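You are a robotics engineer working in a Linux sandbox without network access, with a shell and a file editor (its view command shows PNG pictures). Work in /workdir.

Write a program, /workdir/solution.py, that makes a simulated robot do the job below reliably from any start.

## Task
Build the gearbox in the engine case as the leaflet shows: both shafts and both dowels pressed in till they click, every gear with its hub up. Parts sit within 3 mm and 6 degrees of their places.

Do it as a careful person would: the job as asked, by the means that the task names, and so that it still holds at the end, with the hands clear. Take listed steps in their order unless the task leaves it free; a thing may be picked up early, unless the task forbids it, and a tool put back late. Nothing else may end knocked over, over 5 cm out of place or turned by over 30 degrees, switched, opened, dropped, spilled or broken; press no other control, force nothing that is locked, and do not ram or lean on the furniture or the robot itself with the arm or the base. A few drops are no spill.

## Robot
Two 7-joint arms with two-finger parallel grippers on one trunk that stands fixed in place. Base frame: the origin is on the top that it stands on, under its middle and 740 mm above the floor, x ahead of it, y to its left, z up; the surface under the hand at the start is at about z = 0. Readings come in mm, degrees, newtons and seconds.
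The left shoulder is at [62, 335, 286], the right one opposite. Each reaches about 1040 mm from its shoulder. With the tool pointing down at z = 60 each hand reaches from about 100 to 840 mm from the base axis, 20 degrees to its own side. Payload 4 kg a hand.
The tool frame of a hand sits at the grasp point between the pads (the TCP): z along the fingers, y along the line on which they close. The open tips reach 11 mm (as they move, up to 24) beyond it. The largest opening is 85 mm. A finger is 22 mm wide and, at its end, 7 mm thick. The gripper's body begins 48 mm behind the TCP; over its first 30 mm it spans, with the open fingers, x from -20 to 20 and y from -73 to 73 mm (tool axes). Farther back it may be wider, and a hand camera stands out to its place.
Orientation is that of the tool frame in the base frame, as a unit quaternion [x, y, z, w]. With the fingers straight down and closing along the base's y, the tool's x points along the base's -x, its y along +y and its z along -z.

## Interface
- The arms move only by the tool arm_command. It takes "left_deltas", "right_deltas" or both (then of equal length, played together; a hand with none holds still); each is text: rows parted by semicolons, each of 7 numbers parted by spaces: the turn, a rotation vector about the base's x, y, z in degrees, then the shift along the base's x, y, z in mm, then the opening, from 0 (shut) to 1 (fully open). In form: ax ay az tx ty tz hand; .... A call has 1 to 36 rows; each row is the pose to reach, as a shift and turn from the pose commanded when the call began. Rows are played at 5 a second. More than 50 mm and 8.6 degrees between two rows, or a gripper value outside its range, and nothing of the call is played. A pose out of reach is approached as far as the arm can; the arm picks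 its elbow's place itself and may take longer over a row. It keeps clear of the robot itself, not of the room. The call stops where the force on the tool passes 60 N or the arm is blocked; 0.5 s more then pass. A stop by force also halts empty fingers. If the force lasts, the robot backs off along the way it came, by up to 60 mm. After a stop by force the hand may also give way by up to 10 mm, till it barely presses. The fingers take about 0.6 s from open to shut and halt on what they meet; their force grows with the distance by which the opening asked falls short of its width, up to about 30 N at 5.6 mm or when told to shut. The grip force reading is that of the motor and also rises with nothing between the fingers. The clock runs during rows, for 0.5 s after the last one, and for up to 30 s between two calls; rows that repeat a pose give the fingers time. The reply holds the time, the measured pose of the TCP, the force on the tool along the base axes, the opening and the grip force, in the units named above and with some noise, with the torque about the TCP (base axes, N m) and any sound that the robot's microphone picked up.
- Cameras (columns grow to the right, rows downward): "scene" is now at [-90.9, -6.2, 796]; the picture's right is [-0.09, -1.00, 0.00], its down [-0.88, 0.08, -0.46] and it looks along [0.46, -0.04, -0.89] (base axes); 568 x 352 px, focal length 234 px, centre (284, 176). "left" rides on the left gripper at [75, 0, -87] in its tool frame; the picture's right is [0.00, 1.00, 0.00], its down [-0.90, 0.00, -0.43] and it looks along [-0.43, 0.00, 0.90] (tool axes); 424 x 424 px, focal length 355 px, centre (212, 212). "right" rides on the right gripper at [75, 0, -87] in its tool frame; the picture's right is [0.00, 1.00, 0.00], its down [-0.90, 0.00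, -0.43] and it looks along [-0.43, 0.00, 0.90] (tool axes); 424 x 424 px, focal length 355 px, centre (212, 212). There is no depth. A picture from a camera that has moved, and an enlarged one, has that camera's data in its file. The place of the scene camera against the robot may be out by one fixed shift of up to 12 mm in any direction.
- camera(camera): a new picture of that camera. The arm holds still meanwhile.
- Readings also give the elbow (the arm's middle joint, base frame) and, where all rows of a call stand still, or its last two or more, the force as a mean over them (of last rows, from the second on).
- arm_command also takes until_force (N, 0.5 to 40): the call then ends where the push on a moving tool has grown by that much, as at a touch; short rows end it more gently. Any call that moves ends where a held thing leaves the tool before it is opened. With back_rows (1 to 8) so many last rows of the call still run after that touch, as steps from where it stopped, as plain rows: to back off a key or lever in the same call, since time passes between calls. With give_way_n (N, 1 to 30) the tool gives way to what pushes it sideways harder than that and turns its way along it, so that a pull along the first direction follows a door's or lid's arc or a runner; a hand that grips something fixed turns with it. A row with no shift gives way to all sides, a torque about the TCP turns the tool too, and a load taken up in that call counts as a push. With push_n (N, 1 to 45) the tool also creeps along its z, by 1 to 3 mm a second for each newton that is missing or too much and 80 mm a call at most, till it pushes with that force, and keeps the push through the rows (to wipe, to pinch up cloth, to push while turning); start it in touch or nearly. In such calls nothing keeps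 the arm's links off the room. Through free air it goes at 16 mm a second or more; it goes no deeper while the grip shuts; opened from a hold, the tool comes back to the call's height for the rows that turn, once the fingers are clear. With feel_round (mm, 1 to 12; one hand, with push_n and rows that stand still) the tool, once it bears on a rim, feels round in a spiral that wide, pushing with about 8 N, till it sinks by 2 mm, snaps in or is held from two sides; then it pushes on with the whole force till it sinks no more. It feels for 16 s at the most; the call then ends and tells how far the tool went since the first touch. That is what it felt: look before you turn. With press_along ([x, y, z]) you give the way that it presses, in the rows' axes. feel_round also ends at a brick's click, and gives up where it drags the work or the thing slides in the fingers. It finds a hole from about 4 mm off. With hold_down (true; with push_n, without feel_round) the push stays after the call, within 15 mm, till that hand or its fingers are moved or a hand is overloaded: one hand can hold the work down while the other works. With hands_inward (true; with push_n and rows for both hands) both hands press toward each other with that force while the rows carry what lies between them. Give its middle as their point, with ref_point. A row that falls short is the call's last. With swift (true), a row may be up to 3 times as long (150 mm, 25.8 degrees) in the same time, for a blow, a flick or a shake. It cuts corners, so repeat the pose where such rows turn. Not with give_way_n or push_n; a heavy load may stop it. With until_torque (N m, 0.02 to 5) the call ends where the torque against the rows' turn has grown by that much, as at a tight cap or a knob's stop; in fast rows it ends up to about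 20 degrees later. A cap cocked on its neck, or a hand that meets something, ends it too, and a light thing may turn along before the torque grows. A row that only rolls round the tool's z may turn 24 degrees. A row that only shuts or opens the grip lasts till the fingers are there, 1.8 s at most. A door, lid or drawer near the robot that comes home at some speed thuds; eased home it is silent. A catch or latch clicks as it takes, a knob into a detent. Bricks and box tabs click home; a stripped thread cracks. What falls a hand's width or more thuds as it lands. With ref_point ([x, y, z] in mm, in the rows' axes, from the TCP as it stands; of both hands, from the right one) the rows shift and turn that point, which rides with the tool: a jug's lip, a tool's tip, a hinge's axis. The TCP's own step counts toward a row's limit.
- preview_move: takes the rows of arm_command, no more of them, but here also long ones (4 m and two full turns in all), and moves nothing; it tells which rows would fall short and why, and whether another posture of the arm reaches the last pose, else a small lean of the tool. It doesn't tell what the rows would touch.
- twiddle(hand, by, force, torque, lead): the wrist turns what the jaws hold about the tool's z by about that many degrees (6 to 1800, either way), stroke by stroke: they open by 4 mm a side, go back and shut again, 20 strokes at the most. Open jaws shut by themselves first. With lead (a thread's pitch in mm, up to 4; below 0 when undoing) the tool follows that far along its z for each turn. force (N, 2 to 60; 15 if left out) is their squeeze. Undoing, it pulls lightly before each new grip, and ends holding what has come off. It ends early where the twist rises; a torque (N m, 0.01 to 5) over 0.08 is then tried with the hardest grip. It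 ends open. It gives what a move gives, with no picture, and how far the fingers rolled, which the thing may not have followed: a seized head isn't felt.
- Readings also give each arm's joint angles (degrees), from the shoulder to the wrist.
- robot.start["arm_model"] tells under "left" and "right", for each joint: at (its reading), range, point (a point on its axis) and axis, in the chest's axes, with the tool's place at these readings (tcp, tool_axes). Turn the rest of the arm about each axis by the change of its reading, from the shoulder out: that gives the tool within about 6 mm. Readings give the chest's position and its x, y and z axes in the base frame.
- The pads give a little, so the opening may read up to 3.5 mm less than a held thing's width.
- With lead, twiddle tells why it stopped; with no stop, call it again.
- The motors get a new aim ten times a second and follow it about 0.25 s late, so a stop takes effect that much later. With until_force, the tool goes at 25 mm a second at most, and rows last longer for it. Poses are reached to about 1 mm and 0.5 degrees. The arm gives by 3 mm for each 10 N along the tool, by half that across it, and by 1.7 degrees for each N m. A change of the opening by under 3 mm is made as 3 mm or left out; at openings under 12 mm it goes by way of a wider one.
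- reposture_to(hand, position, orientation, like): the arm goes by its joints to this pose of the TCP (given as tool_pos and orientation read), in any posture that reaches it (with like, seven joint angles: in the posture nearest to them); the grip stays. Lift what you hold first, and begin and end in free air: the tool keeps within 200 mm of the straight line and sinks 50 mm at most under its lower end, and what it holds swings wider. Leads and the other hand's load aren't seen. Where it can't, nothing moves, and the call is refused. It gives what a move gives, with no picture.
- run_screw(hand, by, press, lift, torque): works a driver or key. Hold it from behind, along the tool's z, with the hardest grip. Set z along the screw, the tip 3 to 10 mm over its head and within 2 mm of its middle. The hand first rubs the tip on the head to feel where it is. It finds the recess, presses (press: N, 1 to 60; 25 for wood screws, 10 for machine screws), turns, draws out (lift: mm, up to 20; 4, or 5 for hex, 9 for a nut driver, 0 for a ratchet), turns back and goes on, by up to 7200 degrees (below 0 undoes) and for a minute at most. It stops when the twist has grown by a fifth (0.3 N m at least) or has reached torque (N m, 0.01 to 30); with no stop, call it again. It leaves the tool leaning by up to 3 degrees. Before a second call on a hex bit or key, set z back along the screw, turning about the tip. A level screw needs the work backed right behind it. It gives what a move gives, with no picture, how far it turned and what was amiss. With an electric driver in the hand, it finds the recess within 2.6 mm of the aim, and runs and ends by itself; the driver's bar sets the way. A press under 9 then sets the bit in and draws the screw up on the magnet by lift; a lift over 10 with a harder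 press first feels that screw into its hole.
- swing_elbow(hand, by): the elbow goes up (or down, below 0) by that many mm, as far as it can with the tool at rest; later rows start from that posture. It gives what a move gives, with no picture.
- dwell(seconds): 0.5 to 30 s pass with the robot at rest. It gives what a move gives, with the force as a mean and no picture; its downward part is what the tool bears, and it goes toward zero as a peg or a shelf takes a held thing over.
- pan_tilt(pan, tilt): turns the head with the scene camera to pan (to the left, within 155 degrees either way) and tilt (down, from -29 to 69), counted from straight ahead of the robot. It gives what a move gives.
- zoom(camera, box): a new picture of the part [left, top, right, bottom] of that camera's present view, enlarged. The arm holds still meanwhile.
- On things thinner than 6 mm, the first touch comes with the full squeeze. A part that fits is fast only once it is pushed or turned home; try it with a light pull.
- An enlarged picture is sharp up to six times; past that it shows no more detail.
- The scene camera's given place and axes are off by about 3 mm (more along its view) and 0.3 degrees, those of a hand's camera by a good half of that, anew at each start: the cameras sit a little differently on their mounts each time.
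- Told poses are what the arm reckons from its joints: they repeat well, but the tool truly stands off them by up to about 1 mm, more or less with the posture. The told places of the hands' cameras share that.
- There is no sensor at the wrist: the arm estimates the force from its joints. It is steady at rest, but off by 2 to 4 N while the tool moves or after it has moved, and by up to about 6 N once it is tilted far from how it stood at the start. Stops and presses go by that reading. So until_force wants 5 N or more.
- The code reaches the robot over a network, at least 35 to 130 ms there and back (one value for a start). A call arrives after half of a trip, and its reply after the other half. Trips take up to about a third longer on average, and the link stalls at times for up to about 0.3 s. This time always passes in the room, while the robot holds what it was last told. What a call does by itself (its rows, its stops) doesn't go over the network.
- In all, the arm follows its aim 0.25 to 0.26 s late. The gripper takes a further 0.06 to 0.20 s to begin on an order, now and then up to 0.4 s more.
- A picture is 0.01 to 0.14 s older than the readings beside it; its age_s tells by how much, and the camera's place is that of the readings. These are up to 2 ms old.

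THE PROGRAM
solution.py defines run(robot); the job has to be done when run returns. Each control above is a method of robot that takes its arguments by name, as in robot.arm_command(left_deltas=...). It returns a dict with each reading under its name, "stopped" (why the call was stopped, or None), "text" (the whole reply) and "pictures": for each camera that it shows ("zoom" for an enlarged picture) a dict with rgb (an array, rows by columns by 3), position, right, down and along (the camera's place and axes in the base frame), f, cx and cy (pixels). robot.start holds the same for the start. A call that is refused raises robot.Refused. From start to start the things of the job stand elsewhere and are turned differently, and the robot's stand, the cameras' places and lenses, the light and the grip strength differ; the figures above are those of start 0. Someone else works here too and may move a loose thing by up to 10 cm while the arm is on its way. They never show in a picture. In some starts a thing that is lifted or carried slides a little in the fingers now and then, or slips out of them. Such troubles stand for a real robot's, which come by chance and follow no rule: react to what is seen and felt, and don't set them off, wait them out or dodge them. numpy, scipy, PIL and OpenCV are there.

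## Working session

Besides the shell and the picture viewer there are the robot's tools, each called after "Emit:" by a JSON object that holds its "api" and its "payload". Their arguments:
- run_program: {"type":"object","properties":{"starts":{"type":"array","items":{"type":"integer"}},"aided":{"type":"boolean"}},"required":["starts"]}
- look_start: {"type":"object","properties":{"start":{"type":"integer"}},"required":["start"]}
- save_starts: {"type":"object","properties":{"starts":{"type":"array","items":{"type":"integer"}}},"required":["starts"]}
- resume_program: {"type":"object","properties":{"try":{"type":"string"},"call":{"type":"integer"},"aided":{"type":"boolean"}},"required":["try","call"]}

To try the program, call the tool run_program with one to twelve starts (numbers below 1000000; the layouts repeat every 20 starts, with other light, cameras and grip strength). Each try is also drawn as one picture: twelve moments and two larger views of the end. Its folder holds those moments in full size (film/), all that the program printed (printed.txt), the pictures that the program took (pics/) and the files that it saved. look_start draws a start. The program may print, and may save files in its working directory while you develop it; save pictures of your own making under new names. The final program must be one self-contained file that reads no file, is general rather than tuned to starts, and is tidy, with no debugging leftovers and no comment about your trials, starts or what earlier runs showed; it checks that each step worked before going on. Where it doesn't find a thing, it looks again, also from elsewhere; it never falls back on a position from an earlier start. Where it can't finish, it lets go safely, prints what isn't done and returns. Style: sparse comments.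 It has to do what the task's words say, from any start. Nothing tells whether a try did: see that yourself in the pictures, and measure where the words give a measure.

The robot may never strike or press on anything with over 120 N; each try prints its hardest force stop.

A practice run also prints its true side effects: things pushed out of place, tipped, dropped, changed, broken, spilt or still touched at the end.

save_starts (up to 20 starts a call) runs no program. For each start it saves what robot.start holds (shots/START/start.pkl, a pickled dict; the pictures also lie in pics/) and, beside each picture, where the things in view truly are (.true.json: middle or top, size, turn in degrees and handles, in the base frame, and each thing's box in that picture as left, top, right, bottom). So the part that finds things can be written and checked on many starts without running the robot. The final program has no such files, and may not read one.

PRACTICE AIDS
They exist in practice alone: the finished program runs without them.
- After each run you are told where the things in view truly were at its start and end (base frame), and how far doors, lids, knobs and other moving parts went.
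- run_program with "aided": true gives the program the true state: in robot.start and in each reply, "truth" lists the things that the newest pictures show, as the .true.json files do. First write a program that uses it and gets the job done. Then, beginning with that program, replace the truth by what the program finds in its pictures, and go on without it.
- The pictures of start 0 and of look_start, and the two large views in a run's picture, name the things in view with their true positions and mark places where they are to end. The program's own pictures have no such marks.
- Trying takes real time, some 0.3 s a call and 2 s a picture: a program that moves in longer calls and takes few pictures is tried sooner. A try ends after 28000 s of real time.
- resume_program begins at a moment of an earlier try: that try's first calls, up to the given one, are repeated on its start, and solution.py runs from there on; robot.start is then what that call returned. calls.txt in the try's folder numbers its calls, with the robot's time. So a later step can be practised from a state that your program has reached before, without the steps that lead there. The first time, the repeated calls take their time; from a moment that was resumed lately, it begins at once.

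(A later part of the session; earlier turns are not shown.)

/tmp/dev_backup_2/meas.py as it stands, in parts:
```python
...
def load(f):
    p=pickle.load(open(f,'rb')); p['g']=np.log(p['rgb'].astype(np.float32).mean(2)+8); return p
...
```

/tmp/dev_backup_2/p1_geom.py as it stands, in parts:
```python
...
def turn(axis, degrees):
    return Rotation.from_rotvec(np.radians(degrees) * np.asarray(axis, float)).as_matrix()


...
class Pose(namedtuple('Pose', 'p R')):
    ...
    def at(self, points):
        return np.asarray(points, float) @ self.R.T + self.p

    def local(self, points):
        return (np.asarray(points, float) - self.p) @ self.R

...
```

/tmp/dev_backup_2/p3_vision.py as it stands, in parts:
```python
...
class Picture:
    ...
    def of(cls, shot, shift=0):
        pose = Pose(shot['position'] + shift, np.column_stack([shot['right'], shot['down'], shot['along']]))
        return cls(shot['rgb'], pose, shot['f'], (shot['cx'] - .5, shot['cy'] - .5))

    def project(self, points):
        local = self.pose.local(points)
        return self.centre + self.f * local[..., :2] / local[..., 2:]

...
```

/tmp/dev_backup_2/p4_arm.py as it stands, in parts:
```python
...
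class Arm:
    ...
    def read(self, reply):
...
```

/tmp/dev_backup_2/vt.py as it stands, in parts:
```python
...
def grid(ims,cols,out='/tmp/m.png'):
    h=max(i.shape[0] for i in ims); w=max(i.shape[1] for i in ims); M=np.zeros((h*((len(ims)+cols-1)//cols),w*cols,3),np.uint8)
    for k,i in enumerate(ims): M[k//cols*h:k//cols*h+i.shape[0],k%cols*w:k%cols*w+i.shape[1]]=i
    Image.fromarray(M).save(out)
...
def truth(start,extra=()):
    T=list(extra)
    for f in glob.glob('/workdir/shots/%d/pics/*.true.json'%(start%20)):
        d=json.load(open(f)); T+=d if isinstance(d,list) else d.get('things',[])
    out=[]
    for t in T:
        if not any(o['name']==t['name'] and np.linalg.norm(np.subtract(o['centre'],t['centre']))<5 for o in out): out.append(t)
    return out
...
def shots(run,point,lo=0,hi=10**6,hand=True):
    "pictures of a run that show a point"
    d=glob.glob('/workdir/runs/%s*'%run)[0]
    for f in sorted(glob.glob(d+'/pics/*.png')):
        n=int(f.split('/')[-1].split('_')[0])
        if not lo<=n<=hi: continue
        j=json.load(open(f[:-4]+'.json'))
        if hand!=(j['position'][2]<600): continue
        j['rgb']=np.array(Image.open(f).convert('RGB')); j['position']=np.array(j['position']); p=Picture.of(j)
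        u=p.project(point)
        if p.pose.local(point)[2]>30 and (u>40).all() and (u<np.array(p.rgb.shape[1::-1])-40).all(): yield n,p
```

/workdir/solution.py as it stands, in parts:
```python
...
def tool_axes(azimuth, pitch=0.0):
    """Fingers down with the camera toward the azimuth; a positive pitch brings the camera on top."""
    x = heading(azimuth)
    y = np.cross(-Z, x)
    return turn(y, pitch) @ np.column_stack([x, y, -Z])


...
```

Emit:
{"api": "run_program", "payload": {"starts": [213,214,215,216,217,218,219,220,221,222,223,224]}}

```text
start 213: the program ran to its end; ended at 582 s after 329 calls; force stops 0; side effects: none; picture: runs/041_start213/film.png
truly, at the start (base frame, mm): largest silver gear middle [230.0, 222.0, 20.0], turned 82.0 degrees; small black gear middle [473.0, -137.0, 20.0], turned -142.0 degrees; large silver gear middle [432.0, 219.0, 20.0], turned 101.0 degrees; middle black gear middle [211.0, -322.0, 16.0], turned -54.0 degrees; small silver gear middle [434.0, 62.0, 21.0], turned 167.0 degrees; large black gear middle [174.0, -119.0, 8.0], turned 80.0 degrees; smallest silver gear middle [237.0, 294.0, 20.0], turned 159.0 degrees; bronze bush middle [297.0, -424.0, 6.0], turned 25.0 degrees; black main shaft middle [440.0, -230.0, 71.0], turned -90.0 degrees; silver countershaft middle [440.0, -290.0, 71.0], turned -90.0 degrees; hollow dowel middle [404.0, 117.0, 17.0], turned 135.0 degrees; hollow dowel middle [468.0, 119.0, 17.0], turned 177.0 degrees; left engine case middle [321.0, -40.0, 27.0], turned -90.0 degrees; gearbox parts board middle [350.0, -40.0, 15.0], turned -90.0 degrees; gearbox leaflet middle [628.0, -20.0, 133.0], turned -89.0 degrees
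truly, at the end (base frame, mm): largest silver gear middle [325.0, -103.0, 44.0], turned 39.0 degrees; small black gear middle [325.0, -62.0, 60.0], turned -95.0 degrees; large silver gear middle [325.0, -103.0, 60.0], turned 116.0 degrees; small silver gear middle [325.0, -103.0, 76.0], turned 121.0 degrees; large black gear middle [326.0, -62.0, 92.0], turned 141.0 degrees; smallest silver gear middle [325.0, -103.0, 92.0], turned -171.0 degrees; bronze bush middle [325.0, -103.0, 105.0], turned 26.0 degrees; black main shaft middle [325.0, -62.0, 75.0], turned -76.0 degrees; silver countershaft middle [325.0, -103.0, 75.0], turned -59.0 degrees; hollow dowel middle [368.0, -136.0, 41.0], turned -16.0 degrees; hollow dowel middle [291.0, 47.0, 41.0], turned -11.0 degrees; orange shop t-shirt middle [407.0, 533.0, 44.0], its own corners (two of the hem, then the upper outer ends) [[399.0, 627.0, 3.0], [426.0, 523.0, 2.0], [279.0, 614.0, 12.0], [467.0, 602.0, 1.0]], the middle of its top edge [376.0, 423.0, 5.0], 12% lying open

start 214: the program ran to its end; ended at 640 s after 367 calls; force stops 0; side effects: none; picture: runs/041_start214/film.png
truly, at the start (base frame, mm): largest silver gear middle [198.0, 143.0, 15.0], turned -63.0 degrees; small black gear middle [479.0, -144.0, 20.0], turned -23.0 degrees; large silver gear middle [308.0, 282.0, 20.0], turned 83.0 degrees; middle black gear middle [176.0, -304.0, 8.0], turned -49.0 degrees; small silver gear middle [456.0, 118.0, 20.0], turned 33.0 degrees; large black gear middle [238.0, -202.0, 20.0], turned -124.0 degrees; smallest silver gear middle [203.0, 254.0, 14.0], turned 128.0 degrees; bronze bush middle [301.0, -431.0, 6.0], turned 45.0 degrees; black main shaft middle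 [440.0, -230.0, 71.0], turned -90.0 degrees; silver countershaft middle [440.0, -290.0, 71.0], turned -90.0 degrees; hollow dowel middle [498.0, -191.0, 5.0], turned 151.0 degrees; hollow dowel middle [439.0, 49.0, 17.0], turned 139.0 degrees; left engine case middle [321.0, -40.0, 27.0], turned -90.0 degrees; gearbox parts board middle [350.0, -40.0, 15.0], turned -90.0 degrees; gearbox leaflet middle [630.0, -18.0, 133.0], turned -91.0 degrees
truly, at the end (base frame, mm): largest silver gear middle [325.0, -103.0, 44.0], turned -105.0 degrees; small black gear middle [325.0, -62.0, 60.0], turned -8.0 degrees; large silver gear middle [325.0, -103.0, 60.0], turned 111.0 degrees; small silver gear middle [325.0, -103.0, 76.0], turned -12.0 degrees; large black gear middle [325.0, -62.0, 92.0], turned -94.0 degrees; smallest silver gear middle [325.0, -103.0, 92.0], turned 55.0 degrees; black main shaft middle [325.0, -62.0, 75.0], turned -61.0 degrees; hollow dowel middle [368.0, -136.0, 41.0], turned -62.0 degrees; hollow dowel middle [291.0, 47.0, 41.0], turned -171.0 degrees; orange shop t-shirt middle [407.0, 533.0, 44.0], its own corners (two of the hem, then the upper outer ends) [[399.0, 627.0, 3.0], [426.0, 523.0, 2.0], [279.0, 614.0, 12.0], [467.0, 602.0, 1.0]], the middle of its top edge [376.0, 423.0, 5.0], 12% lying open

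start 215: the program ran to its end; ended at 628 s after 364 calls; force stops 0; side effects: none; picture: runs/041_start215/film.png
truly, at the start (base frame, mm): largest silver gear middle [246.0, 279.0, 20.0], turned -178.0 degrees; small black gear middle [472.0, -74.0, 20.0], turned -35.0 degrees; large silver gear middle [371.0, 417.0, 18.0], turned 98.0 degrees; middle black gear middle [256.0, -263.0, 20.0], turned -176.0 degrees; small silver gear middle [487.0, 148.0, 17.0], turned 16.0 degrees; large black gear middle [205.0, -13.0, 15.0], turned 164.0 degrees; smallest silver gear middle [204.0, 186.0, 14.0], turned 57.0 degrees; bronze bush middle [394.0, -201.0, 18.0], turned -164.0 degrees; black main shaft middle [440.0, -130.0, 71.0], turned -90.0 degrees; silver countershaft middle [440.0, -190.0, 71.0], turned -90.0 degrees; hollow dowel middle [489.0, 16.0, 5.0], turned -162.0 degrees; hollow dowel middle [341.0, 201.0, 18.0], turned -1.0 degrees; gearbox leaflet middle [625.0, 60.0, 133.0], turned -90.0 degrees; left engine case middle [321.0, 60.0, 27.0], turned -90.0 degrees; gearbox parts board middle [350.0, 60.0, 15.0], turned -90.0 degrees
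truly, at the end (base frame, mm): largest silver gear middle [325.0, -3.0, 44.0], turned -164.0 degrees; small black gear middle [325.0, 38.0, 60.0], turned -23.0 degrees; large silver gear middle [325.0, -3.0, 60.0], turned 66.0 degrees; small silver gear middle [325.0, -3.0, 76.0], turned 149.0 degrees; large black gear middle [325.0, 38.0, 92.0], turned 61.0 degrees; smallest silver gear middle [325.0, -3.0, 92.0], turned -37.0 degrees; black main shaft middle [325.0, 38.0, 75.0], turned -44.0 degrees; hollow dowel middle [368.0, -37.0, 41.0], turned 22.0 degrees; hollow dowel middle [291.0, 146.0, 41.0], turned 125.0 degrees; orange shop t-shirt middle [408.0, 633.0, 44.0], its own corners (two of the hem, then the upper outer ends) [[400.0, 727.0, 3.0], [426.0, 623.0, 2.0], [279.0, 714.0, 12.0], [467.0, 702.0, 1.0]], the middle of its top edge [376.0, 523.0, 5.0], 12% lying open

start 216: the program ran to its end; ended at 625 s after 356 calls; force stops 0; side effects: none; picture: runs/041_start216/film.png
truly, at the start (base frame, mm): largest silver gear middle [213.0, 366.0, 18.0], turned -88.0 degrees; small black gear middle [454.0, -16.0, 20.0], turned 43.0 degrees; large silver gear middle [422.0, 423.0, 16.0], turned 99.0 degrees; middle black gear middle [244.0, -270.0, 20.0], turned 43.0 degrees; small silver gear middle [444.0, 275.0, 20.0], turned 70.0 degrees; large black gear middle [190.0, 36.0, 8.0], turned -127.0 degrees; smallest silver gear middle [188.0, 186.0, 8.0], turned -170.0 degrees; bronze bush middle [401.0, -267.0, 18.0], turned -117.0 degrees; black main shaft middle [440.0, -130.0, 71.0], turned -90.0 degrees; silver countershaft middle [440.0, -190.0, 71.0], turned -90.0 degrees; hollow dowel middle [431.0, 169.0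, 17.0], turned 168.0 degrees; hollow dowel middle [477.0, -167.0, 17.0], turned -112.0 degrees; gearbox leaflet middle [615.0, 54.0, 133.0], turned -90.0 degrees; left engine case middle [321.0, 60.0, 27.0], turned -90.0 degrees; gearbox parts board middle [350.0, 60.0, 15.0], turned -90.0 degrees; orange shop t-shirt middle [408.0, 633.0, 44.0], its own corners (two of the hem, then the upper outer ends) [[400.0, 727.0, 3.0], [426.0, 623.0, 2.0], [279.0, 714.0, 12.0], [467.0, 702.0, 1.0]], the middle of its top edge [376.0, 523.0, 5.0], 12% lying open
truly, at the end (base frame, mm): largest silver gear middle [325.0, -3.0, 44.0], turned -94.0 degrees; large silver gear middle [325.0, -3.0, 60.0], turned 60.0 degrees; small silver gear middle [325.0, -3.0, 76.0], turned -5.0 degrees; large black gear middle [325.0, 38.0, 92.0], turned 143.0 degrees; smallest silver gear middle [326.0, -3.0, 92.0], turned 112.0 degrees; black main shaft middle [325.0, 38.0, 75.0], turned -41.0 degrees; hollow dowel middle [291.0, 147.0, 41.0], turned 170.0 degrees; hollow dowel middle [368.0, -36.0, 41.0], turned -36.0 degrees; orange shop t-shirt middle [408.0, 633.0, 44.0], its own corners (two of the hem, then the upper outer ends) [[400.0, 727.0, 3.0], [426.0, 623.0, 2.0], [279.0, 714.0, 12.0], [467.0, 702.0, 1.0]], the middle of its top edge [376.0, 523.0, 5.0], 12% lying open

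start 217: the program ran to its end; ended at 584 s after 332 calls; force stops 0; side effects: none; picture: runs/041_start217/film.png
truly, at the start (base frame, mm): largest silver gear middle [196.0, 332.0, 15.0], turned -67.0 degrees; small black gear middle [387.0, -125.0, 20.0], turned -11.0 degrees; large silver gear middle [449.0, 409.0, 20.0], turned 75.0 degrees; middle black gear middle [245.0, -266.0, 20.0], turned -80.0 degrees; small silver gear middle [447.0, 172.0, 20.0], turned -84.0 degrees; large black gear middle [202.0, -105.0, 14.0], turned 71.0 degrees; smallest silver gear middle [242.0, 217.0, 20.0], turned 98.0 degrees; bronze bush middle [360.0, -254.0, 18.0], turned 88.0 degrees; black main shaft middle [440.0, -130.0, 71.0], turned -90.0 degrees; silver countershaft middle [440.0, -190.0, 71.0], turned -90.0 degrees; hollow dowel middle [392.0, -166.0, 17.0], turned -10.0 degrees; hollow dowel middle [468.0, -52.0, 17.0], turned 104.0 degrees; gearbox leaflet middle [609.0, 140.0, 133.0], turned -92.0 degrees; left engine case middle [321.0, 60.0, 27.0], turned -90.0 degrees; gearbox parts board middle [350.0, 60.0, 15.0], turned -90.0 degrees; orange shop t-shirt middle [408.0, 633.0, 44.0], its own corners (two of the hem, then the upper outer ends) [[400.0, 727.0, 3.0], [426.0, 623.0, 2.0], [279.0, 714.0, 12.0], [467.0, 702.0, 1.0]], the middle of its top edge [376.0, 523.0, 5.0], 12% lying open
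truly, at the end (base frame, mm): largest silver gear middle [325.0, -3.0, 44.0], turned -80.0 degrees; large silver gear middle [325.0, -3.0, 60.0], turned -43.0 degrees; small silver gear middle [325.0, -3.0, 76.0], turned -129.0 degrees; large black gear middle [325.0, 38.0, 92.0], turned -35.0 degrees; smallest silver gear middle [325.0, -3.0, 92.0], turned 83.0 degrees; bronze bush middle [325.0, -3.0, 105.0], turned 118.0 degrees; black main shaft middle [325.0, 38.0, 75.0], turned -45.0 degrees; silver countershaft middle [325.0, -3.0, 75.0], turned -90.0 degrees; hollow dowel middle [368.0, -36.0, 41.0], turned -13.0 degrees; orange shop t-shirt middle [408.0, 633.0, 44.0], its own corners (two of the hem, then the upper outer ends) [[400.0, 727.0, 3.0], [426.0, 623.0, 2.0], [279.0, 714.0, 12.0], [467.0, 702.0, 1.0]], the middle of its top edge [376.0, 523.0, 5.0], 12% lying open

start 218: the program ran to its end; ended at 598 s after 346 calls; force stops 0; side effects: none; picture: runs/041_start218/film.png
truly, at the start (base frame, mm): largest silver gear middle [133.0, 94.0, 8.0], turned 89.0 degrees; small black gear middle [336.0, -205.0, 20.0], turned -117.0 degrees; large silver gear middle [294.0, 284.0, 20.0], turned 123.0 degrees; middle black gear middle [213.0, -361.0, 20.0], turned -105.0 degrees; small silver gear middle [389.0, 42.0, 20.0], turned -95.0 degrees; large black gear middle [146.0, -215.0, 8.0], turned -166.0 degrees; smallest silver gear middle [226.0, 195.0, 20.0], turned -138.0 degrees; bronze bush middle [354.0, -417.0, 6.0], turned 80.0 degrees; black main shaft middle [390.0, -230.0, 71.0], turned -90.0 degrees; silver countershaft middle [390.0, -290.0, 71.0], turned -90.0 degrees; hollow dowel middle [438.0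, 58.0, 5.0], turned -164.0 degrees; hollow dowel middle [454.0, 161.0, 5.0], turned 63.0 degrees; gearbox leaflet middle [575.0, -40.0, 133.0], turned -90.0 degrees; gearbox parts board middle [300.0, -40.0, 15.0], turned -90.0 degrees; left engine case middle [271.0, -40.0, 27.0], turned -90.0 degrees
truly, at the end (base frame, mm): largest silver gear middle [275.0, -103.0, 44.0], turned 56.0 degrees; large silver gear middle [275.0, -103.0, 60.0], turned 154.0 degrees; small silver gear middle [275.0, -103.0, 76.0], turned -125.0 degrees; large black gear middle [275.0, -62.0, 92.0], turned -76.0 degrees; smallest silver gear middle [275.0, -103.0, 92.0], turned -123.0 degrees; bronze bush middle [275.0, -103.0, 105.0], turned 81.0 degrees; black main shaft middle [275.0, -62.0, 75.0], turned -60.0 degrees; silver countershaft middle [275.0, -103.0, 75.0], turned -30.0 degrees; hollow dowel middle [318.0, -136.0, 41.0], turned -172.0 degrees; hollow dowel middle [241.0, 47.0, 41.0], turned 44.0 degrees; orange shop t-shirt middle [357.0, 533.0, 44.0], its own corners (two of the hem, then the upper outer ends) [[349.0, 627.0, 3.0], [376.0, 523.0, 2.0], [229.0, 614.0, 12.0], [417.0, 602.0, 1.0]], the middle of its top edge [326.0, 423.0, 5.0], 12% lying open

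start 219: the program ran to its end; ended at 603 s after 371 calls; force stops 0; side effects: none; picture: runs/041_start219/film.png
truly, at the start (base frame, mm): largest silver gear middle [208.0, 175.0, 20.0], turned -15.0 degrees; small black gear middle [446.0, -137.0, 8.0], turned 51.0 degrees; large silver gear middle [253.0, 274.0, 20.0], turned 116.0 degrees; middle black gear middle [191.0, -313.0, 20.0], turned -18.0 degrees; small silver gear middle [354.0, 164.0, 20.0], turned 73.0 degrees; large black gear middle [134.0, -133.0, 8.0], turned 170.0 degrees; smallest silver gear middle [142.0, 252.0, 8.0], turned 105.0 degrees; bronze bush middle [418.0, -365.0, 18.0], turned 115.0 degrees; black main shaft middle [390.0, -230.0, 71.0], turned -90.0 degrees; silver countershaft middle [390.0, -290.0, 71.0], turned -90.0 degrees; hollow dowel middle [407.0, -164.0, 17.0], turned 49.0 degrees; hollow dowel middle [444.0, 122.0, 5.0], turned -107.0 degrees; gearbox leaflet middle [575.0, -40.0, 133.0], turned -90.0 degrees; gearbox parts board middle [300.0, -40.0, 15.0], turned -90.0 degrees; left engine case middle [271.0, -40.0, 27.0], turned -90.0 degrees
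truly, at the end (base frame, mm): largest silver gear middle [275.0, -103.0, 44.0], turned -56.0 degrees; large silver gear middle [275.0, -103.0, 60.0], turned 153.0 degrees; small silver gear middle [275.0, -103.0, 76.0], turned 18.0 degrees; large black gear middle [275.0, -62.0, 92.0], turned -115.0 degrees; smallest silver gear middle [275.0, -103.0, 92.0], turned 29.0 degrees; bronze bush middle [275.0, -103.0, 105.0], turned 68.0 degrees; black main shaft middle [275.0, -62.0, 75.0], turned -61.0 degrees; silver countershaft middle [275.0, -103.0, 75.0], turned -34.0 degrees; hollow dowel middle [318.0, -136.0, 41.0], turned -85.0 degrees; orange shop t-shirt middle [358.0, 533.0, 44.0], its own corners (two of the hem, then the upper outer ends) [[350.0, 627.0, 3.0], [376.0, 523.0, 2.0], [229.0, 614.0, 12.0], [417.0, 602.0, 1.0]], the middle of its top edge [326.0, 423.0, 5.0], 12% lying open

start 220: the program ran to its end; ended at 606 s after 360 calls; force stops 0; side effects: none; picture: runs/041_start220/film.png
truly, at the start (base frame, mm): largest silver gear middle [201.0, 300.0, 15.0], turned 144.0 degrees; small black gear middle [457.0, -138.0, 20.0], turned -168.0 degrees; large silver gear middle [341.0, 234.0, 20.0], turned -17.0 degrees; middle black gear middle [275.0, -330.0, 20.0], turned -90.0 degrees; small silver gear middle [441.0, 57.0, 20.0], turned 95.0 degrees; large black gear middle [200.0, -289.0, 14.0], turned -86.0 degrees; smallest silver gear middle [233.0, 156.0, 20.0], turned 115.0 degrees; bronze bush middle [297.0, -425.0, 6.0], turned 160.0 degrees; black main shaft middle [440.0, -230.0, 71.0], turned -90.0 degrees; silver countershaft middle [440.0, -290.0, 71.0], turned -90.0 degrees; hollow dowel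 middle [500.0, 59.0, 5.0], turned 135.0 degrees; hollow dowel middle [420.0, -115.0, 17.0], turned -4.0 degrees; left engine case middle [321.0, -40.0, 27.0], turned -90.0 degrees; gearbox parts board middle [350.0, -40.0, 15.0], turned -90.0 degrees; gearbox leaflet middle [625.0, -40.0, 133.0], turned -90.0 degrees
truly, at the end (base frame, mm): largest silver gear middle [325.0, -103.0, 44.0], turned 114.0 degrees; small black gear middle [325.0, -62.0, 60.0], turned -134.0 degrees; large silver gear middle [325.0, -103.0, 60.0], turned -5.0 degrees; small silver gear middle [326.0, -103.0, 76.0], turned 51.0 degrees; large black gear middle [325.0, -62.0, 92.0], turned -41.0 degrees; smallest silver gear middle [325.0, -103.0, 92.0], turned 100.0 degrees; black main shaft middle [325.0, -62.0, 75.0], turned -60.0 degrees; silver countershaft middle [325.0, -103.0, 75.0], turned -45.0 degrees; hollow dowel middle [368.0, -136.0, 41.0], turned -99.0 degrees; hollow dowel middle [291.0, 47.0, 41.0], turned 105.0 degrees; orange shop t-shirt middle [408.0, 533.0, 44.0], its own corners (two of the hem, then the upper outer ends) [[400.0, 627.0, 3.0], [426.0, 523.0, 2.0], [279.0, 614.0, 12.0], [467.0, 602.0, 1.0]], the middle of its top edge [376.0, 423.0, 5.0], 12% lying open

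start 221: the program ran to its end; ended at 655 s after 378 calls; force stops 0; side effects: none; picture: runs/041_start221/film.png
truly, at the start (base frame, mm): largest silver gear middle [223.0, 175.0, 20.0], turned -73.0 degrees; small black gear middle [384.0, -223.0, 20.0], turned -66.0 degrees; large silver gear middle [427.0, 305.0, 20.0], turned 36.0 degrees; middle black gear middle [185.0, -326.0, 8.0], turned -21.0 degrees; small silver gear middle [475.0, 84.0, 20.0], turned -78.0 degrees; large black gear middle [180.0, -84.0, 8.0], turned 13.0 degrees; smallest silver gear middle [269.0, 288.0, 20.0], turned -101.0 degrees; bronze bush middle [245.0, -422.0, 6.0], turned -161.0 degrees; black main shaft middle [440.0, -230.0, 71.0], turned -90.0 degrees; silver countershaft middle [440.0, -290.0, 71.0], turned -90.0 degrees; hollow dowel middle [461.0, -137.0, 17.0], turned 101.0 degrees; hollow dowel middle [424.0, -31.0, 18.0], turned -73.0 degrees; left engine case middle [321.0, -40.0, 27.0], turned -90.0 degrees; gearbox parts board middle [350.0, -40.0, 15.0], turned -90.0 degrees; gearbox leaflet middle [618.0, -31.0, 133.0], turned -90.0 degrees
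truly, at the end (base frame, mm): largest silver gear middle [326.0, -103.0, 44.0], turned -173.0 degrees; large silver gear middle [326.0, -103.0, 60.0], turned -70.0 degrees; small silver gear middle [326.0, -103.0, 76.0], turned -108.0 degrees; large black gear middle [325.0, -62.0, 92.0], turned 90.0 degrees; smallest silver gear middle [326.0, -103.0, 92.0], turned -111.0 degrees; black main shaft middle [325.0, -62.0, 75.0], turned -77.0 degrees; hollow dowel middle [368.0, -136.0, 41.0], turned 84.0 degrees; hollow dowel middle [291.0, 47.0, 41.0], turned -168.0 degrees; orange shop t-shirt middle [407.0, 533.0, 44.0], its own corners (two of the hem, then the upper outer ends) [[399.0, 627.0, 3.0], [426.0, 523.0, 2.0], [279.0, 614.0, 12.0], [467.0, 602.0, 1.0]], the middle of its top edge [376.0, 423.0, 5.0], 12% lying open

start 222: the program ran to its end; ended at 679 s after 388 calls; force stops 0; side effects: none; picture: runs/041_start222/film.png
truly, at the start (base frame, mm): largest silver gear middle [237.0, 308.0, 20.0], turned 127.0 degrees; small black gear middle [475.0, 150.0, 20.0], turned 147.0 degrees; large silver gear middle [296.0, 426.0, 15.0], turned -55.0 degrees; middle black gear middle [196.0, -278.0, 8.0], turned -45.0 degrees; small silver gear middle [457.0, 35.0, 20.0], turned 3.0 degrees; large black gear middle [180.0, -62.0, 8.0], turned -147.0 degrees; smallest silver gear middle [197.0, 181.0, 8.0], turned 133.0 degrees; bronze bush middle [476.0, -248.0, 18.0], turned -88.0 degrees; black main shaft middle [440.0, -130.0, 71.0], turned -90.0 degrees; silver countershaft middle [440.0, -190.0, 71.0], turned -90.0 degrees; hollow dowel middle [411.0, 203.0, 17.0], turned 169.0 degrees; left engine case middle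 [321.0, 60.0, 27.0], turned -90.0 degrees; gearbox parts board middle [350.0, 60.0, 15.0], turned -90.0 degrees; gearbox leaflet middle [616.0, 7.0, 133.0], turned -91.0 degrees
truly, at the end (base frame, mm): largest silver gear middle [325.0, -3.0, 44.0], turned 56.0 degrees; small black gear middle [325.0, 38.0, 60.0], turned 131.0 degrees; large silver gear middle [325.0, -3.0, 60.0], turned -83.0 degrees; small silver gear middle [325.0, -3.0, 76.0], turned -26.0 degrees; large black gear middle [325.0, 38.0, 92.0], turned 140.0 degrees; smallest silver gear middle [325.0, -3.0, 92.0], turned 54.0 degrees; black main shaft middle [325.0, 38.0, 75.0], turned -60.0 degrees; hollow dowel middle [368.0, -36.0, 41.0], turned 40.0 degrees; hollow dowel middle [291.0, 147.0, 41.0], turned -2.0 degrees; orange shop t-shirt middle [407.0, 633.0, 44.0], its own corners (two of the hem, then the upper outer ends) [[399.0, 727.0, 3.0], [426.0, 623.0, 2.0], [279.0, 714.0, 12.0], [467.0, 702.0, 1.0]], the middle of its top edge [375.0, 523.0, 5.0], 12% lying open

start 223: the program ran to its end; ended at 609 s after 360 calls; force stops 0; side effects: none; picture: runs/041_start223/film.png
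truly, at the start (base frame, mm): largest silver gear middle [127.0, 121.0, 8.0], turned 13.0 degrees; small black gear middle [248.0, -228.0, 20.0], turned -175.0 degrees; large silver gear middle [405.0, 318.0, 17.0], turned 160.0 degrees; middle black gear middle [205.0, -357.0, 20.0], turned -38.0 degrees; small silver gear middle [313.0, 138.0, 20.0], turned -112.0 degrees; large black gear middle [150.0, -121.0, 14.0], turned -84.0 degrees; smallest silver gear middle [149.0, 266.0, 8.0], turned 57.0 degrees; bronze bush middle [271.0, -373.0, 18.0], turned 36.0 degrees; black main shaft middle [390.0, -230.0, 71.0], turned -90.0 degrees; silver countershaft middle [390.0, -290.0, 71.0], turned -90.0 degrees; hollow dowel middle [364.0, 109.0, 17.0], turned -90.0 degrees; gearbox leaflet middle [565.0, -91.0, 133.0], turned -90.0 degrees; gearbox parts board middle [300.0, -40.0, 15.0], turned -90.0 degrees; left engine case middle [271.0, -40.0, 27.0], turned -90.0 degrees
truly, at the end (base frame, mm): largest silver gear middle [275.0, -103.0, 44.0], turned -23.0 degrees; large silver gear middle [275.0, -103.0, 60.0], turned 106.0 degrees; small silver gear middle [276.0, -103.0, 76.0], turned -112.0 degrees; large black gear middle [275.0, -62.0, 92.0], turned -57.0 degrees; smallest silver gear middle [275.0, -103.0, 92.0], turned -19.0 degrees; bronze bush middle [275.0, -103.0, 105.0], turned 52.0 degrees; black main shaft middle [275.0, -62.0, 75.0], turned -60.0 degrees; silver countershaft middle [275.0, -103.0, 75.0], turned -31.0 degrees; hollow dowel middle [318.0, -136.0, 41.0], turned -179.0 degrees; orange shop t-shirt middle [358.0, 533.0, 44.0], its own corners (two of the hem, then the upper outer ends) [[350.0, 627.0, 3.0], [376.0, 523.0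, 2.0], [229.0, 614.0, 12.0], [417.0, 602.0, 1.0]], the middle of its top edge [326.0, 423.0, 5.0], 12% lying open

start 224: the program ran to its end; ended at 685 s after 411 calls; force stops 0; side effects: none; picture: runs/041_start224/film.png
truly, at the start (base frame, mm): largest silver gear middle [235.0, 286.0, 20.0], turned -122.0 degrees; small black gear middle [449.0, 34.0, 20.0], turned 32.0 degrees; large silver gear middle [430.0, 296.0, 20.0], turned -16.0 degrees; middle black gear middle [183.0, -326.0, 8.0], turned 73.0 degrees; small silver gear middle [469.0, 101.0, 20.0], turned 113.0 degrees; large black gear middle [199.0, -107.0, 14.0], turned -139.0 degrees; smallest silver gear middle [191.0, 185.0, 8.0], turned -30.0 degrees; black main shaft middle [440.0, -230.0, 71.0], turned -90.0 degrees; silver countershaft middle [440.0, -290.0, 71.0], turned -90.0 degrees; hollow dowel middle [501.0, 177.0, 5.0], turned 177.0 degrees; gearbox leaflet middle [621.0, 4.0, 133.0], turned -87.0 degrees; left engine case middle [321.0, -40.0, 27.0], turned -90.0 degrees; gearbox parts board middle [350.0, -40.0, 15.0], turned -90.0 degrees; orange shop t-shirt middle [408.0, 533.0, 44.0], its own corners (two of the hem, then the upper outer ends) [[400.0, 627.0, 3.0], [426.0, 523.0, 2.0], [279.0, 614.0, 12.0], [467.0, 602.0, 1.0]], the middle of its top edge [376.0, 423.0, 5.0], 12% lying open
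truly, at the end (base frame, mm): largest silver gear middle [325.0, -103.0, 44.0], turned -94.0 degrees; small black gear middle [325.0, -62.0, 60.0], turned 37.0 degrees; large silver gear middle [325.0, -103.0, 60.0], turned -121.0 degrees; small silver gear middle [325.0, -103.0, 76.0], turned 81.0 degrees; large black gear middle [325.0, -62.0, 92.0], turned -17.0 degrees; smallest silver gear middle [325.0, -103.0, 92.0], turned -104.0 degrees; black main shaft middle [325.0, -62.0, 75.0], turned -60.0 degrees; hollow dowel middle [368.0, -136.0, 41.0], turned 172.0 degrees; orange shop t-shirt middle [408.0, 533.0, 44.0], its own corners (two of the hem, then the upper outer ends) [[400.0, 627.0, 3.0], [426.0, 523.0, 2.0], [279.0, 614.0, 12.0], [467.0, 602.0, 1.0]], the middle of its top edge [376.0, 423.0, 5.0], 12% lying open
```

```bash
cd /workdir; ls runs/041_start224 runs/041_start224/film; ls runs/041_start224/pics | tail -8; cat runs/041_*/printed.txt | head; sed -n '36,42p' runs/041_start224/calls.txt | cut -c1-330; grep -c . runs/041_start224/calls.txt; grep -il "snap\|thud" runs/041_start224/*.txt
```

```text
runs/041_start224:
calls.txt
film
film.png
pics
printed.txt
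solution.py

runs/041_start224/film:
00_0s.png
01_25s.png
02_57s.png
03_98s.png
04_127s.png
05_161s.png
06_204s.png
07_256s.png
08_322s.png
09_448s.png
10_559s.png
11_685s.png
432_zoom.json
432_zoom.png
435_zoom.json
435_zoom.png
443_zoom.json
443_zoom.png
444_zoom.json
444_zoom.png
36 63.1 s arm_command
37 66.7 s arm_command
38 68.7 s arm_command
39 69.4 s arm_command
40 70.6 s arm_command
41 72.5 s arm_command
42 76.1 s reposture_to
411
```

View /workdir/runs/041_start224/film.png

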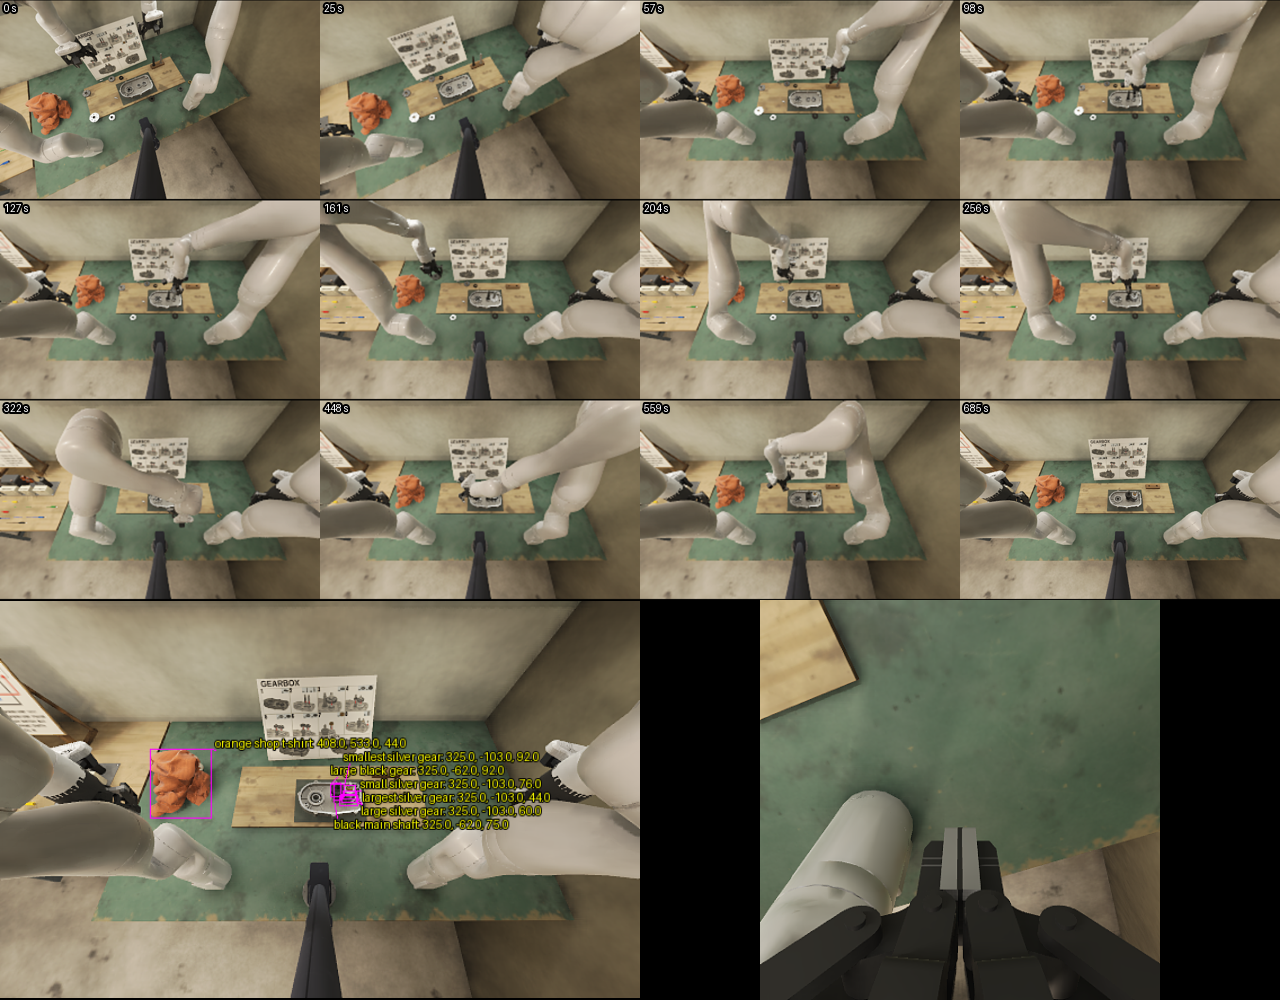

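```bash
cd /workdir; cat > /tmp/v1.py <<'E'
exec(open('/workdir/dev/vt.py').read())
import os,sys
RUN=sys.argv[1]
ims=[]
for d in sorted(glob.glob('/workdir/runs/%s_*'%RUN)):
    n=int(d.split('start')[1]); T=truth(n); c=[t for t in T if t['name']=='left engine case'][0]['centre']
    case=Pose(np.array([c[0]+4,c[1]-22,14.]),turn(Z,-90))
    P=[]
    for f in sorted(glob.glob(d+'/pics/*zoom.png')):
        j=json.load(open(f[:-4]+'.json'))
        if j['position'][2]>600: continue
        j['rgb']=np.array(Image.open(f).convert('RGB')); j['position']=np.array(j['position']); P.append(Picture.of(j))
    def last(points,margin):
        for p in P[::-1]:
            u=p.project(case.at(points))
            if (p.pose.local(case.at(points))[:,2]>30).all() and (u>margin).all() and (u<424-margin).all(): return p
    p=last([(41.7,0,97),(0,0,86),(41.7,0,22)],25) or P[-2]
    im=(255*(p.rgb/255)**.75).astype(np.uint8); cv2.putText(im,str(n),(5,25),0,.9,(255,255,0),2); ims.append(im)
grid(ims,4)
E
python3 /tmp/v1.py 041
```

```text
(no output)
```

View /tmp/m.png

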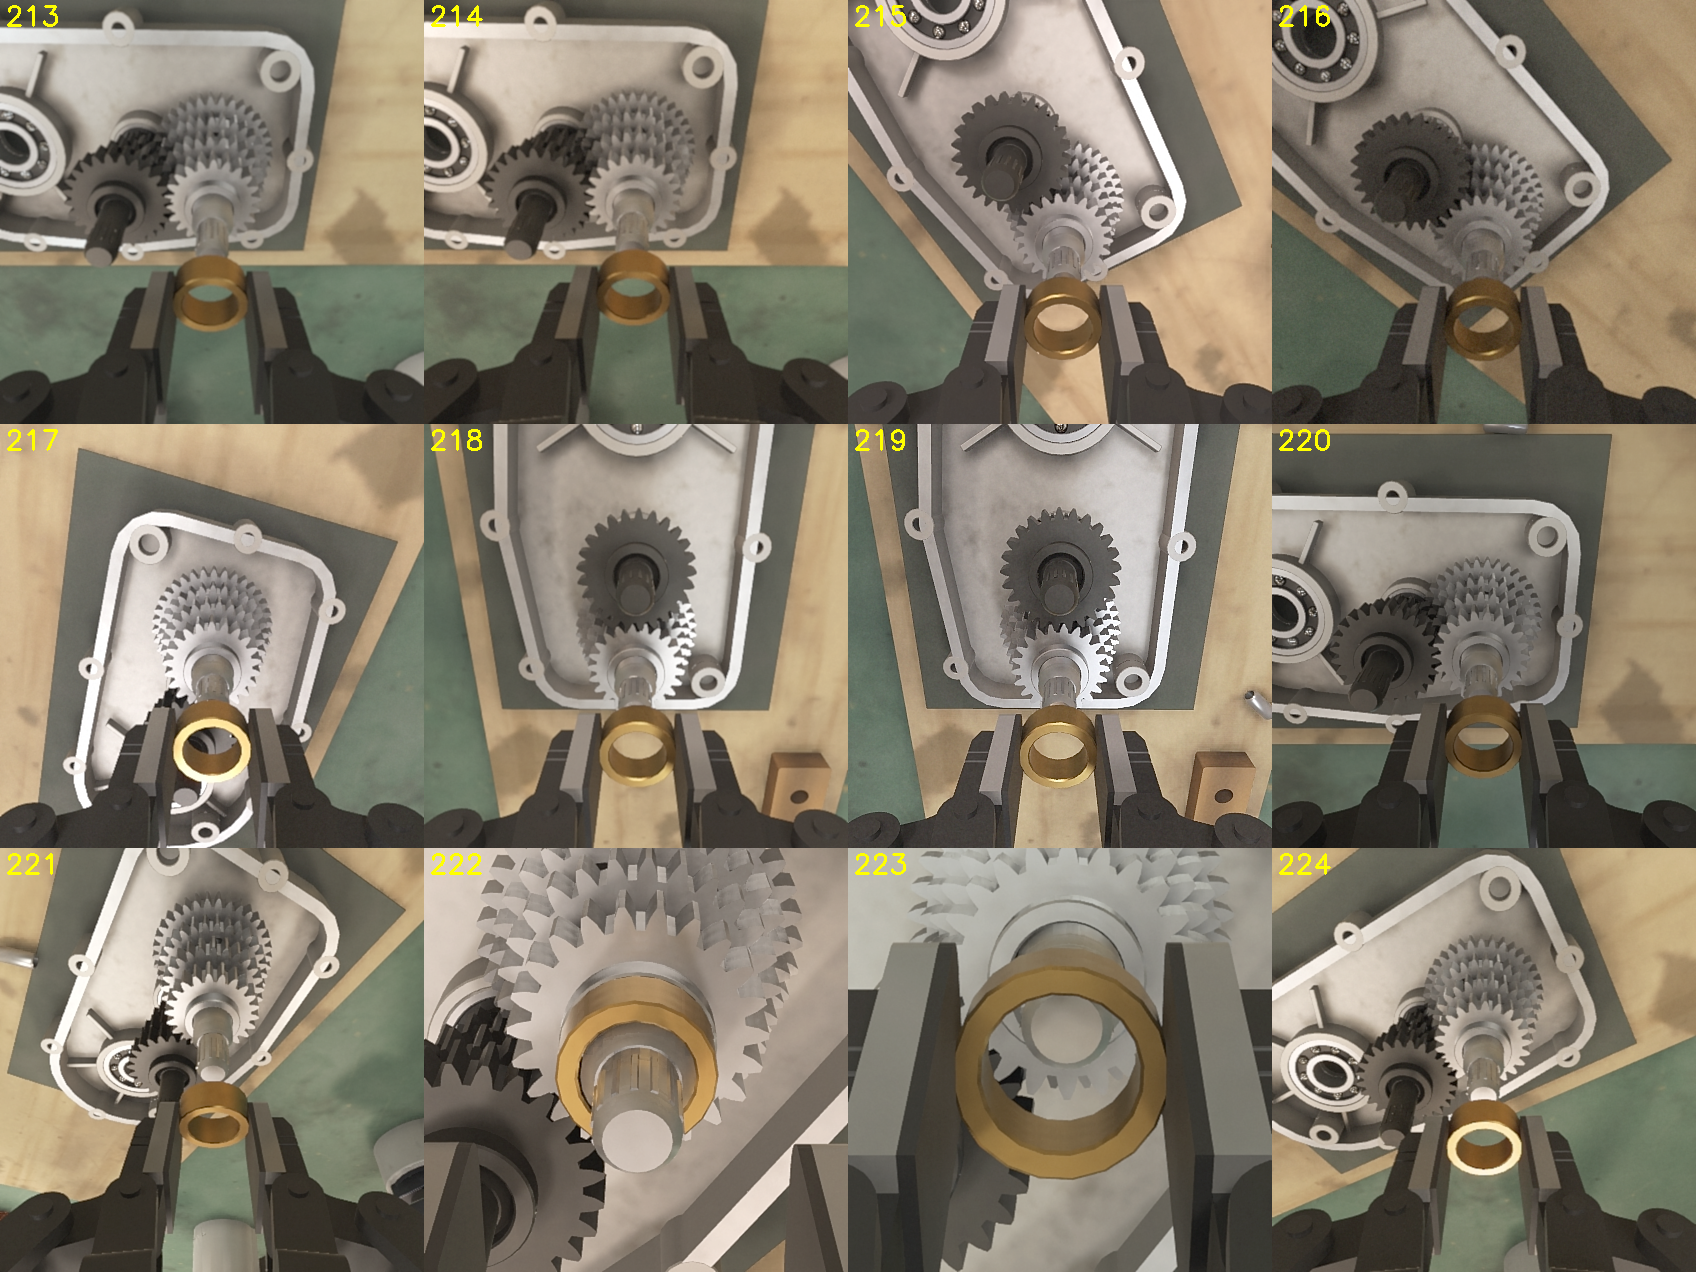

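```bash
cd /workdir; cp solution.py /tmp/final_v1.py; md5sum solution.py runs/041_start224/solution.py; cat > dev/inspect_end.py <<'E'


# ======================= end inspection (development only) =======================
def run(robot):
    seen = {}
    def note(reply):
        for t in reply.get('truth', []):
            if any(k in t['name'] for k in ('gear', 'shaft', 'bush', 'dowel')) and 'gearbox' not in t['name']:
                seen[t['name'], round(t['centre'][1] / 60)] = t
        return reply
    robot.pan_tilt(pan=0, tilt=62)
    whole = Picture.of(note(robot.camera(camera='scene'))['pictures']['scene'])
    main = next(np.array(t['centre']) for t in seen.values() if 'main' in t['name'])
    u = whole.project(main * [1, 1, 0] + [0, 20, 40])
    note(robot.zoom(camera='scene', box=[u[0] - 52, u[1] - 32, u[0] + 52, u[1] + 32]))
    q = Rotation.from_matrix(tool_axes(0, 0))
    side, sign = 'right', -1
    for p, az, pitch in (([260, -320, 230], 0, 0), (main * [1, 1, 0] + [-75, -10, 150], 0, 45)):
        R = tool_axes(az, -pitch)
        R = R if R[0, 2] >= 0 else tool_axes(az, pitch)
        try:
            robot.reposture_to(hand=side, position=list(map(float, p)), orientation=Rotation.from_matrix(R).as_quat().tolist())
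        except robot.Refused as e:
            print('refused', e)
        if len(seen) >= 12: break
        note(robot.camera(camera=side))
    print(len(seen), '; '.join('%s %s t%s' % (t['name'][:14], (np.array(t['centre']) - main * [1, 1, 0]).round().astype(int).tolist(), t.get('tilt')) for t in seen.values()))
E
python3 - <<'E'
s=open('/workdir/dev/inspect_end.py').read()
i=s.index("    q = Rotation"); j=s.index("    print(len(seen)")
open('/workdir/dev/inspect_end.py','w').write(s[:i]+s[j:])
E
cat dev/inspect_end.py >> solution.py; for d in runs/041_*; do echo $d $(tail -1 $d/calls.txt); done
```

```text
001dd29db59bd096f46786faf890b917  solution.py
001dd29db59bd096f46786faf890b917  runs/041_start224/solution.py
runs/041_start213 329 581.8 s arm_command
runs/041_start214 366 639.8 s arm_command
runs/041_start215 364 627.5 s arm_command
runs/041_start216 356 624.5 s arm_command
runs/041_start217 332 583.5 s arm_command
runs/041_start218 346 597.5 s arm_command
runs/041_start219 371 602.9 s arm_command
runs/041_start220 360 605.8 s arm_command
runs/041_start221 377 655.0 s arm_command
runs/041_start222 388 678.8 s arm_command
runs/041_start223 359 609.1 s arm_command
runs/041_start224 411 684.7 s arm_command
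```

Emit:
{"api": "resume_program", "payload": {"try": "041_start224", "call": 411, "aided": true}}

```text
start 224: the program ran to its end; ended at 686 s after 3 calls; force stops 0; side effects: none; picture: runs/042_start224/film.png
truly, at the start (base frame, mm): largest silver gear middle [235.0, 286.0, 20.0], turned -122.0 degrees; small black gear middle [449.0, 34.0, 20.0], turned 32.0 degrees; large silver gear middle [430.0, 296.0, 20.0], turned -16.0 degrees; middle black gear middle [183.0, -326.0, 8.0], turned 73.0 degrees; small silver gear middle [469.0, 101.0, 20.0], turned 113.0 degrees; large black gear middle [199.0, -107.0, 14.0], turned -139.0 degrees; smallest silver gear middle [191.0, 185.0, 8.0], turned -30.0 degrees; black main shaft middle [440.0, -230.0, 71.0], turned -90.0 degrees; silver countershaft middle [440.0, -290.0, 71.0], turned -90.0 degrees; hollow dowel middle [501.0, 177.0, 5.0], turned 177.0 degrees; gearbox leaflet middle [621.0, 4.0, 133.0], turned -87.0 degrees; left engine case middle [321.0, -40.0, 27.0], turned -90.0 degrees; gearbox parts board middle [350.0, -40.0, 15.0], turned -90.0 degrees; orange shop t-shirt middle [408.0, 533.0, 44.0], its own corners (two of the hem, then the upper outer ends) [[400.0, 627.0, 3.0], [426.0, 523.0, 2.0], [279.0, 614.0, 12.0], [467.0, 602.0, 1.0]], the middle of its top edge [376.0, 423.0, 5.0], 12% lying open
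truly, at the end (base frame, mm): largest silver gear middle [325.0, -103.0, 44.0], turned -94.0 degrees; small black gear middle [325.0, -62.0, 60.0], turned 37.0 degrees; large silver gear middle [325.0, -103.0, 60.0], turned -121.0 degrees; middle black gear middle [325.0, -62.0, 76.0], turned 148.0 degrees; small silver gear middle [325.0, -103.0, 76.0], turned 81.0 degrees; large black gear middle [325.0, -62.0, 92.0], turned -17.0 degrees; smallest silver gear middle [325.0, -103.0, 92.0], turned -104.0 degrees; bronze bush middle [325.0, -103.0, 105.0], turned 149.0 degrees; black main shaft middle [325.0, -62.0, 75.0], turned -60.0 degrees; silver countershaft middle [325.0, -103.0, 75.0], turned -45.0 degrees; hollow dowel middle [291.0, 47.0, 41.0], turned 13.0 degrees; hollow dowel middle [368.0, -136.0, 41.0], turned 172.0 degrees; orange shop t-shirt middle [408.0, 533.0, 44.0], its own corners (two of the hem, then the upper outer ends) [[400.0, 627.0, 3.0], [426.0, 523.0, 2.0], [279.0, 614.0, 12.0], [467.0, 602.0, 1.0]], the middle of its top edge [376.0, 423.0, 5.0], 12% lying open
12 largest silver [0, -41, 44] t0; small black ge [0, 0, 60] t0; large silver g [0, -41, 60] t0; small silver g [0, -41, 76] t0; large black ge [0, 0, 92] t0; smallest silve [0, -41, 92] t0; black main sha [0, 0, 75] t0; silver counter [0, -41, 75] t0; hollow dowel [43, -74, 41] t0; middle black g [0, 0, 76] t0; bronze bush [0, -41, 105] t0; hollow dowel [-34, 109, 41] t0
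```

Emit:
{"api": "resume_program", "payload": {"try": "041_start223", "call": 359, "aided": true}}

```text
start 223: the program ran to its end; ended at 610 s after 3 calls; force stops 0; side effects: none; picture: runs/043_start223/film.png
truly, at the start (base frame, mm): largest silver gear middle [127.0, 121.0, 8.0], turned 13.0 degrees; small black gear middle [248.0, -228.0, 20.0], turned -175.0 degrees; large silver gear middle [405.0, 318.0, 17.0], turned 160.0 degrees; middle black gear middle [205.0, -357.0, 20.0], turned -38.0 degrees; small silver gear middle [313.0, 138.0, 20.0], turned -112.0 degrees; large black gear middle [150.0, -121.0, 14.0], turned -84.0 degrees; smallest silver gear middle [149.0, 266.0, 8.0], turned 57.0 degrees; bronze bush middle [271.0, -373.0, 18.0], turned 36.0 degrees; black main shaft middle [390.0, -230.0, 71.0], turned -90.0 degrees; silver countershaft middle [390.0, -290.0, 71.0], turned -90.0 degrees; hollow dowel middle [364.0, 109.0, 17.0], turned -90.0 degrees; gearbox leaflet middle [565.0, -91.0, 133.0], turned -90.0 degrees; gearbox parts board middle [300.0, -40.0, 15.0], turned -90.0 degrees; left engine case middle [271.0, -40.0, 27.0], turned -90.0 degrees
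truly, at the end (base frame, mm): largest silver gear middle [275.0, -103.0, 44.0], turned -23.0 degrees; small black gear middle [275.0, -62.0, 60.0], turned 170.0 degrees; large silver gear middle [275.0, -103.0, 60.0], turned 106.0 degrees; middle black gear middle [275.0, -62.0, 76.0], turned 21.0 degrees; small silver gear middle [276.0, -103.0, 76.0], turned -112.0 degrees; large black gear middle [275.0, -62.0, 92.0], turned -57.0 degrees; smallest silver gear middle [275.0, -103.0, 92.0], turned -19.0 degrees; bronze bush middle [275.0, -103.0, 105.0], turned 52.0 degrees; black main shaft middle [275.0, -62.0, 75.0], turned -60.0 degrees; silver countershaft middle [275.0, -103.0, 75.0], turned -31.0 degrees; hollow dowel middle [318.0, -136.0, 41.0], turned 174.0 degrees; hollow dowel middle [241.0, 46.0, 41.0], turned 141.0 degrees; orange shop t-shirt middle [358.0, 533.0, 44.0], its own corners (two of the hem, then the upper outer ends) [[350.0, 627.0, 3.0], [376.0, 523.0, 2.0], [229.0, 614.0, 12.0], [417.0, 602.0, 1.0]], the middle of its top edge [326.0, 423.0, 5.0], 12% lying open
12 largest silver [0, -41, 44] t0; large silver g [0, -41, 60] t0; small silver g [1, -41, 76] t0; large black ge [0, 0, 92] t0; smallest silve [0, -41, 92] t0; bronze bush [0, -41, 105] t0; black main sha [0, 0, 75] t0; silver counter [0, -41, 75] t0; hollow dowel [43, -74, 41] t0; small black ge [0, 0, 60] t0; middle black g [0, 0, 76] t0; hollow dowel [-34, 108, 41] t0
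```

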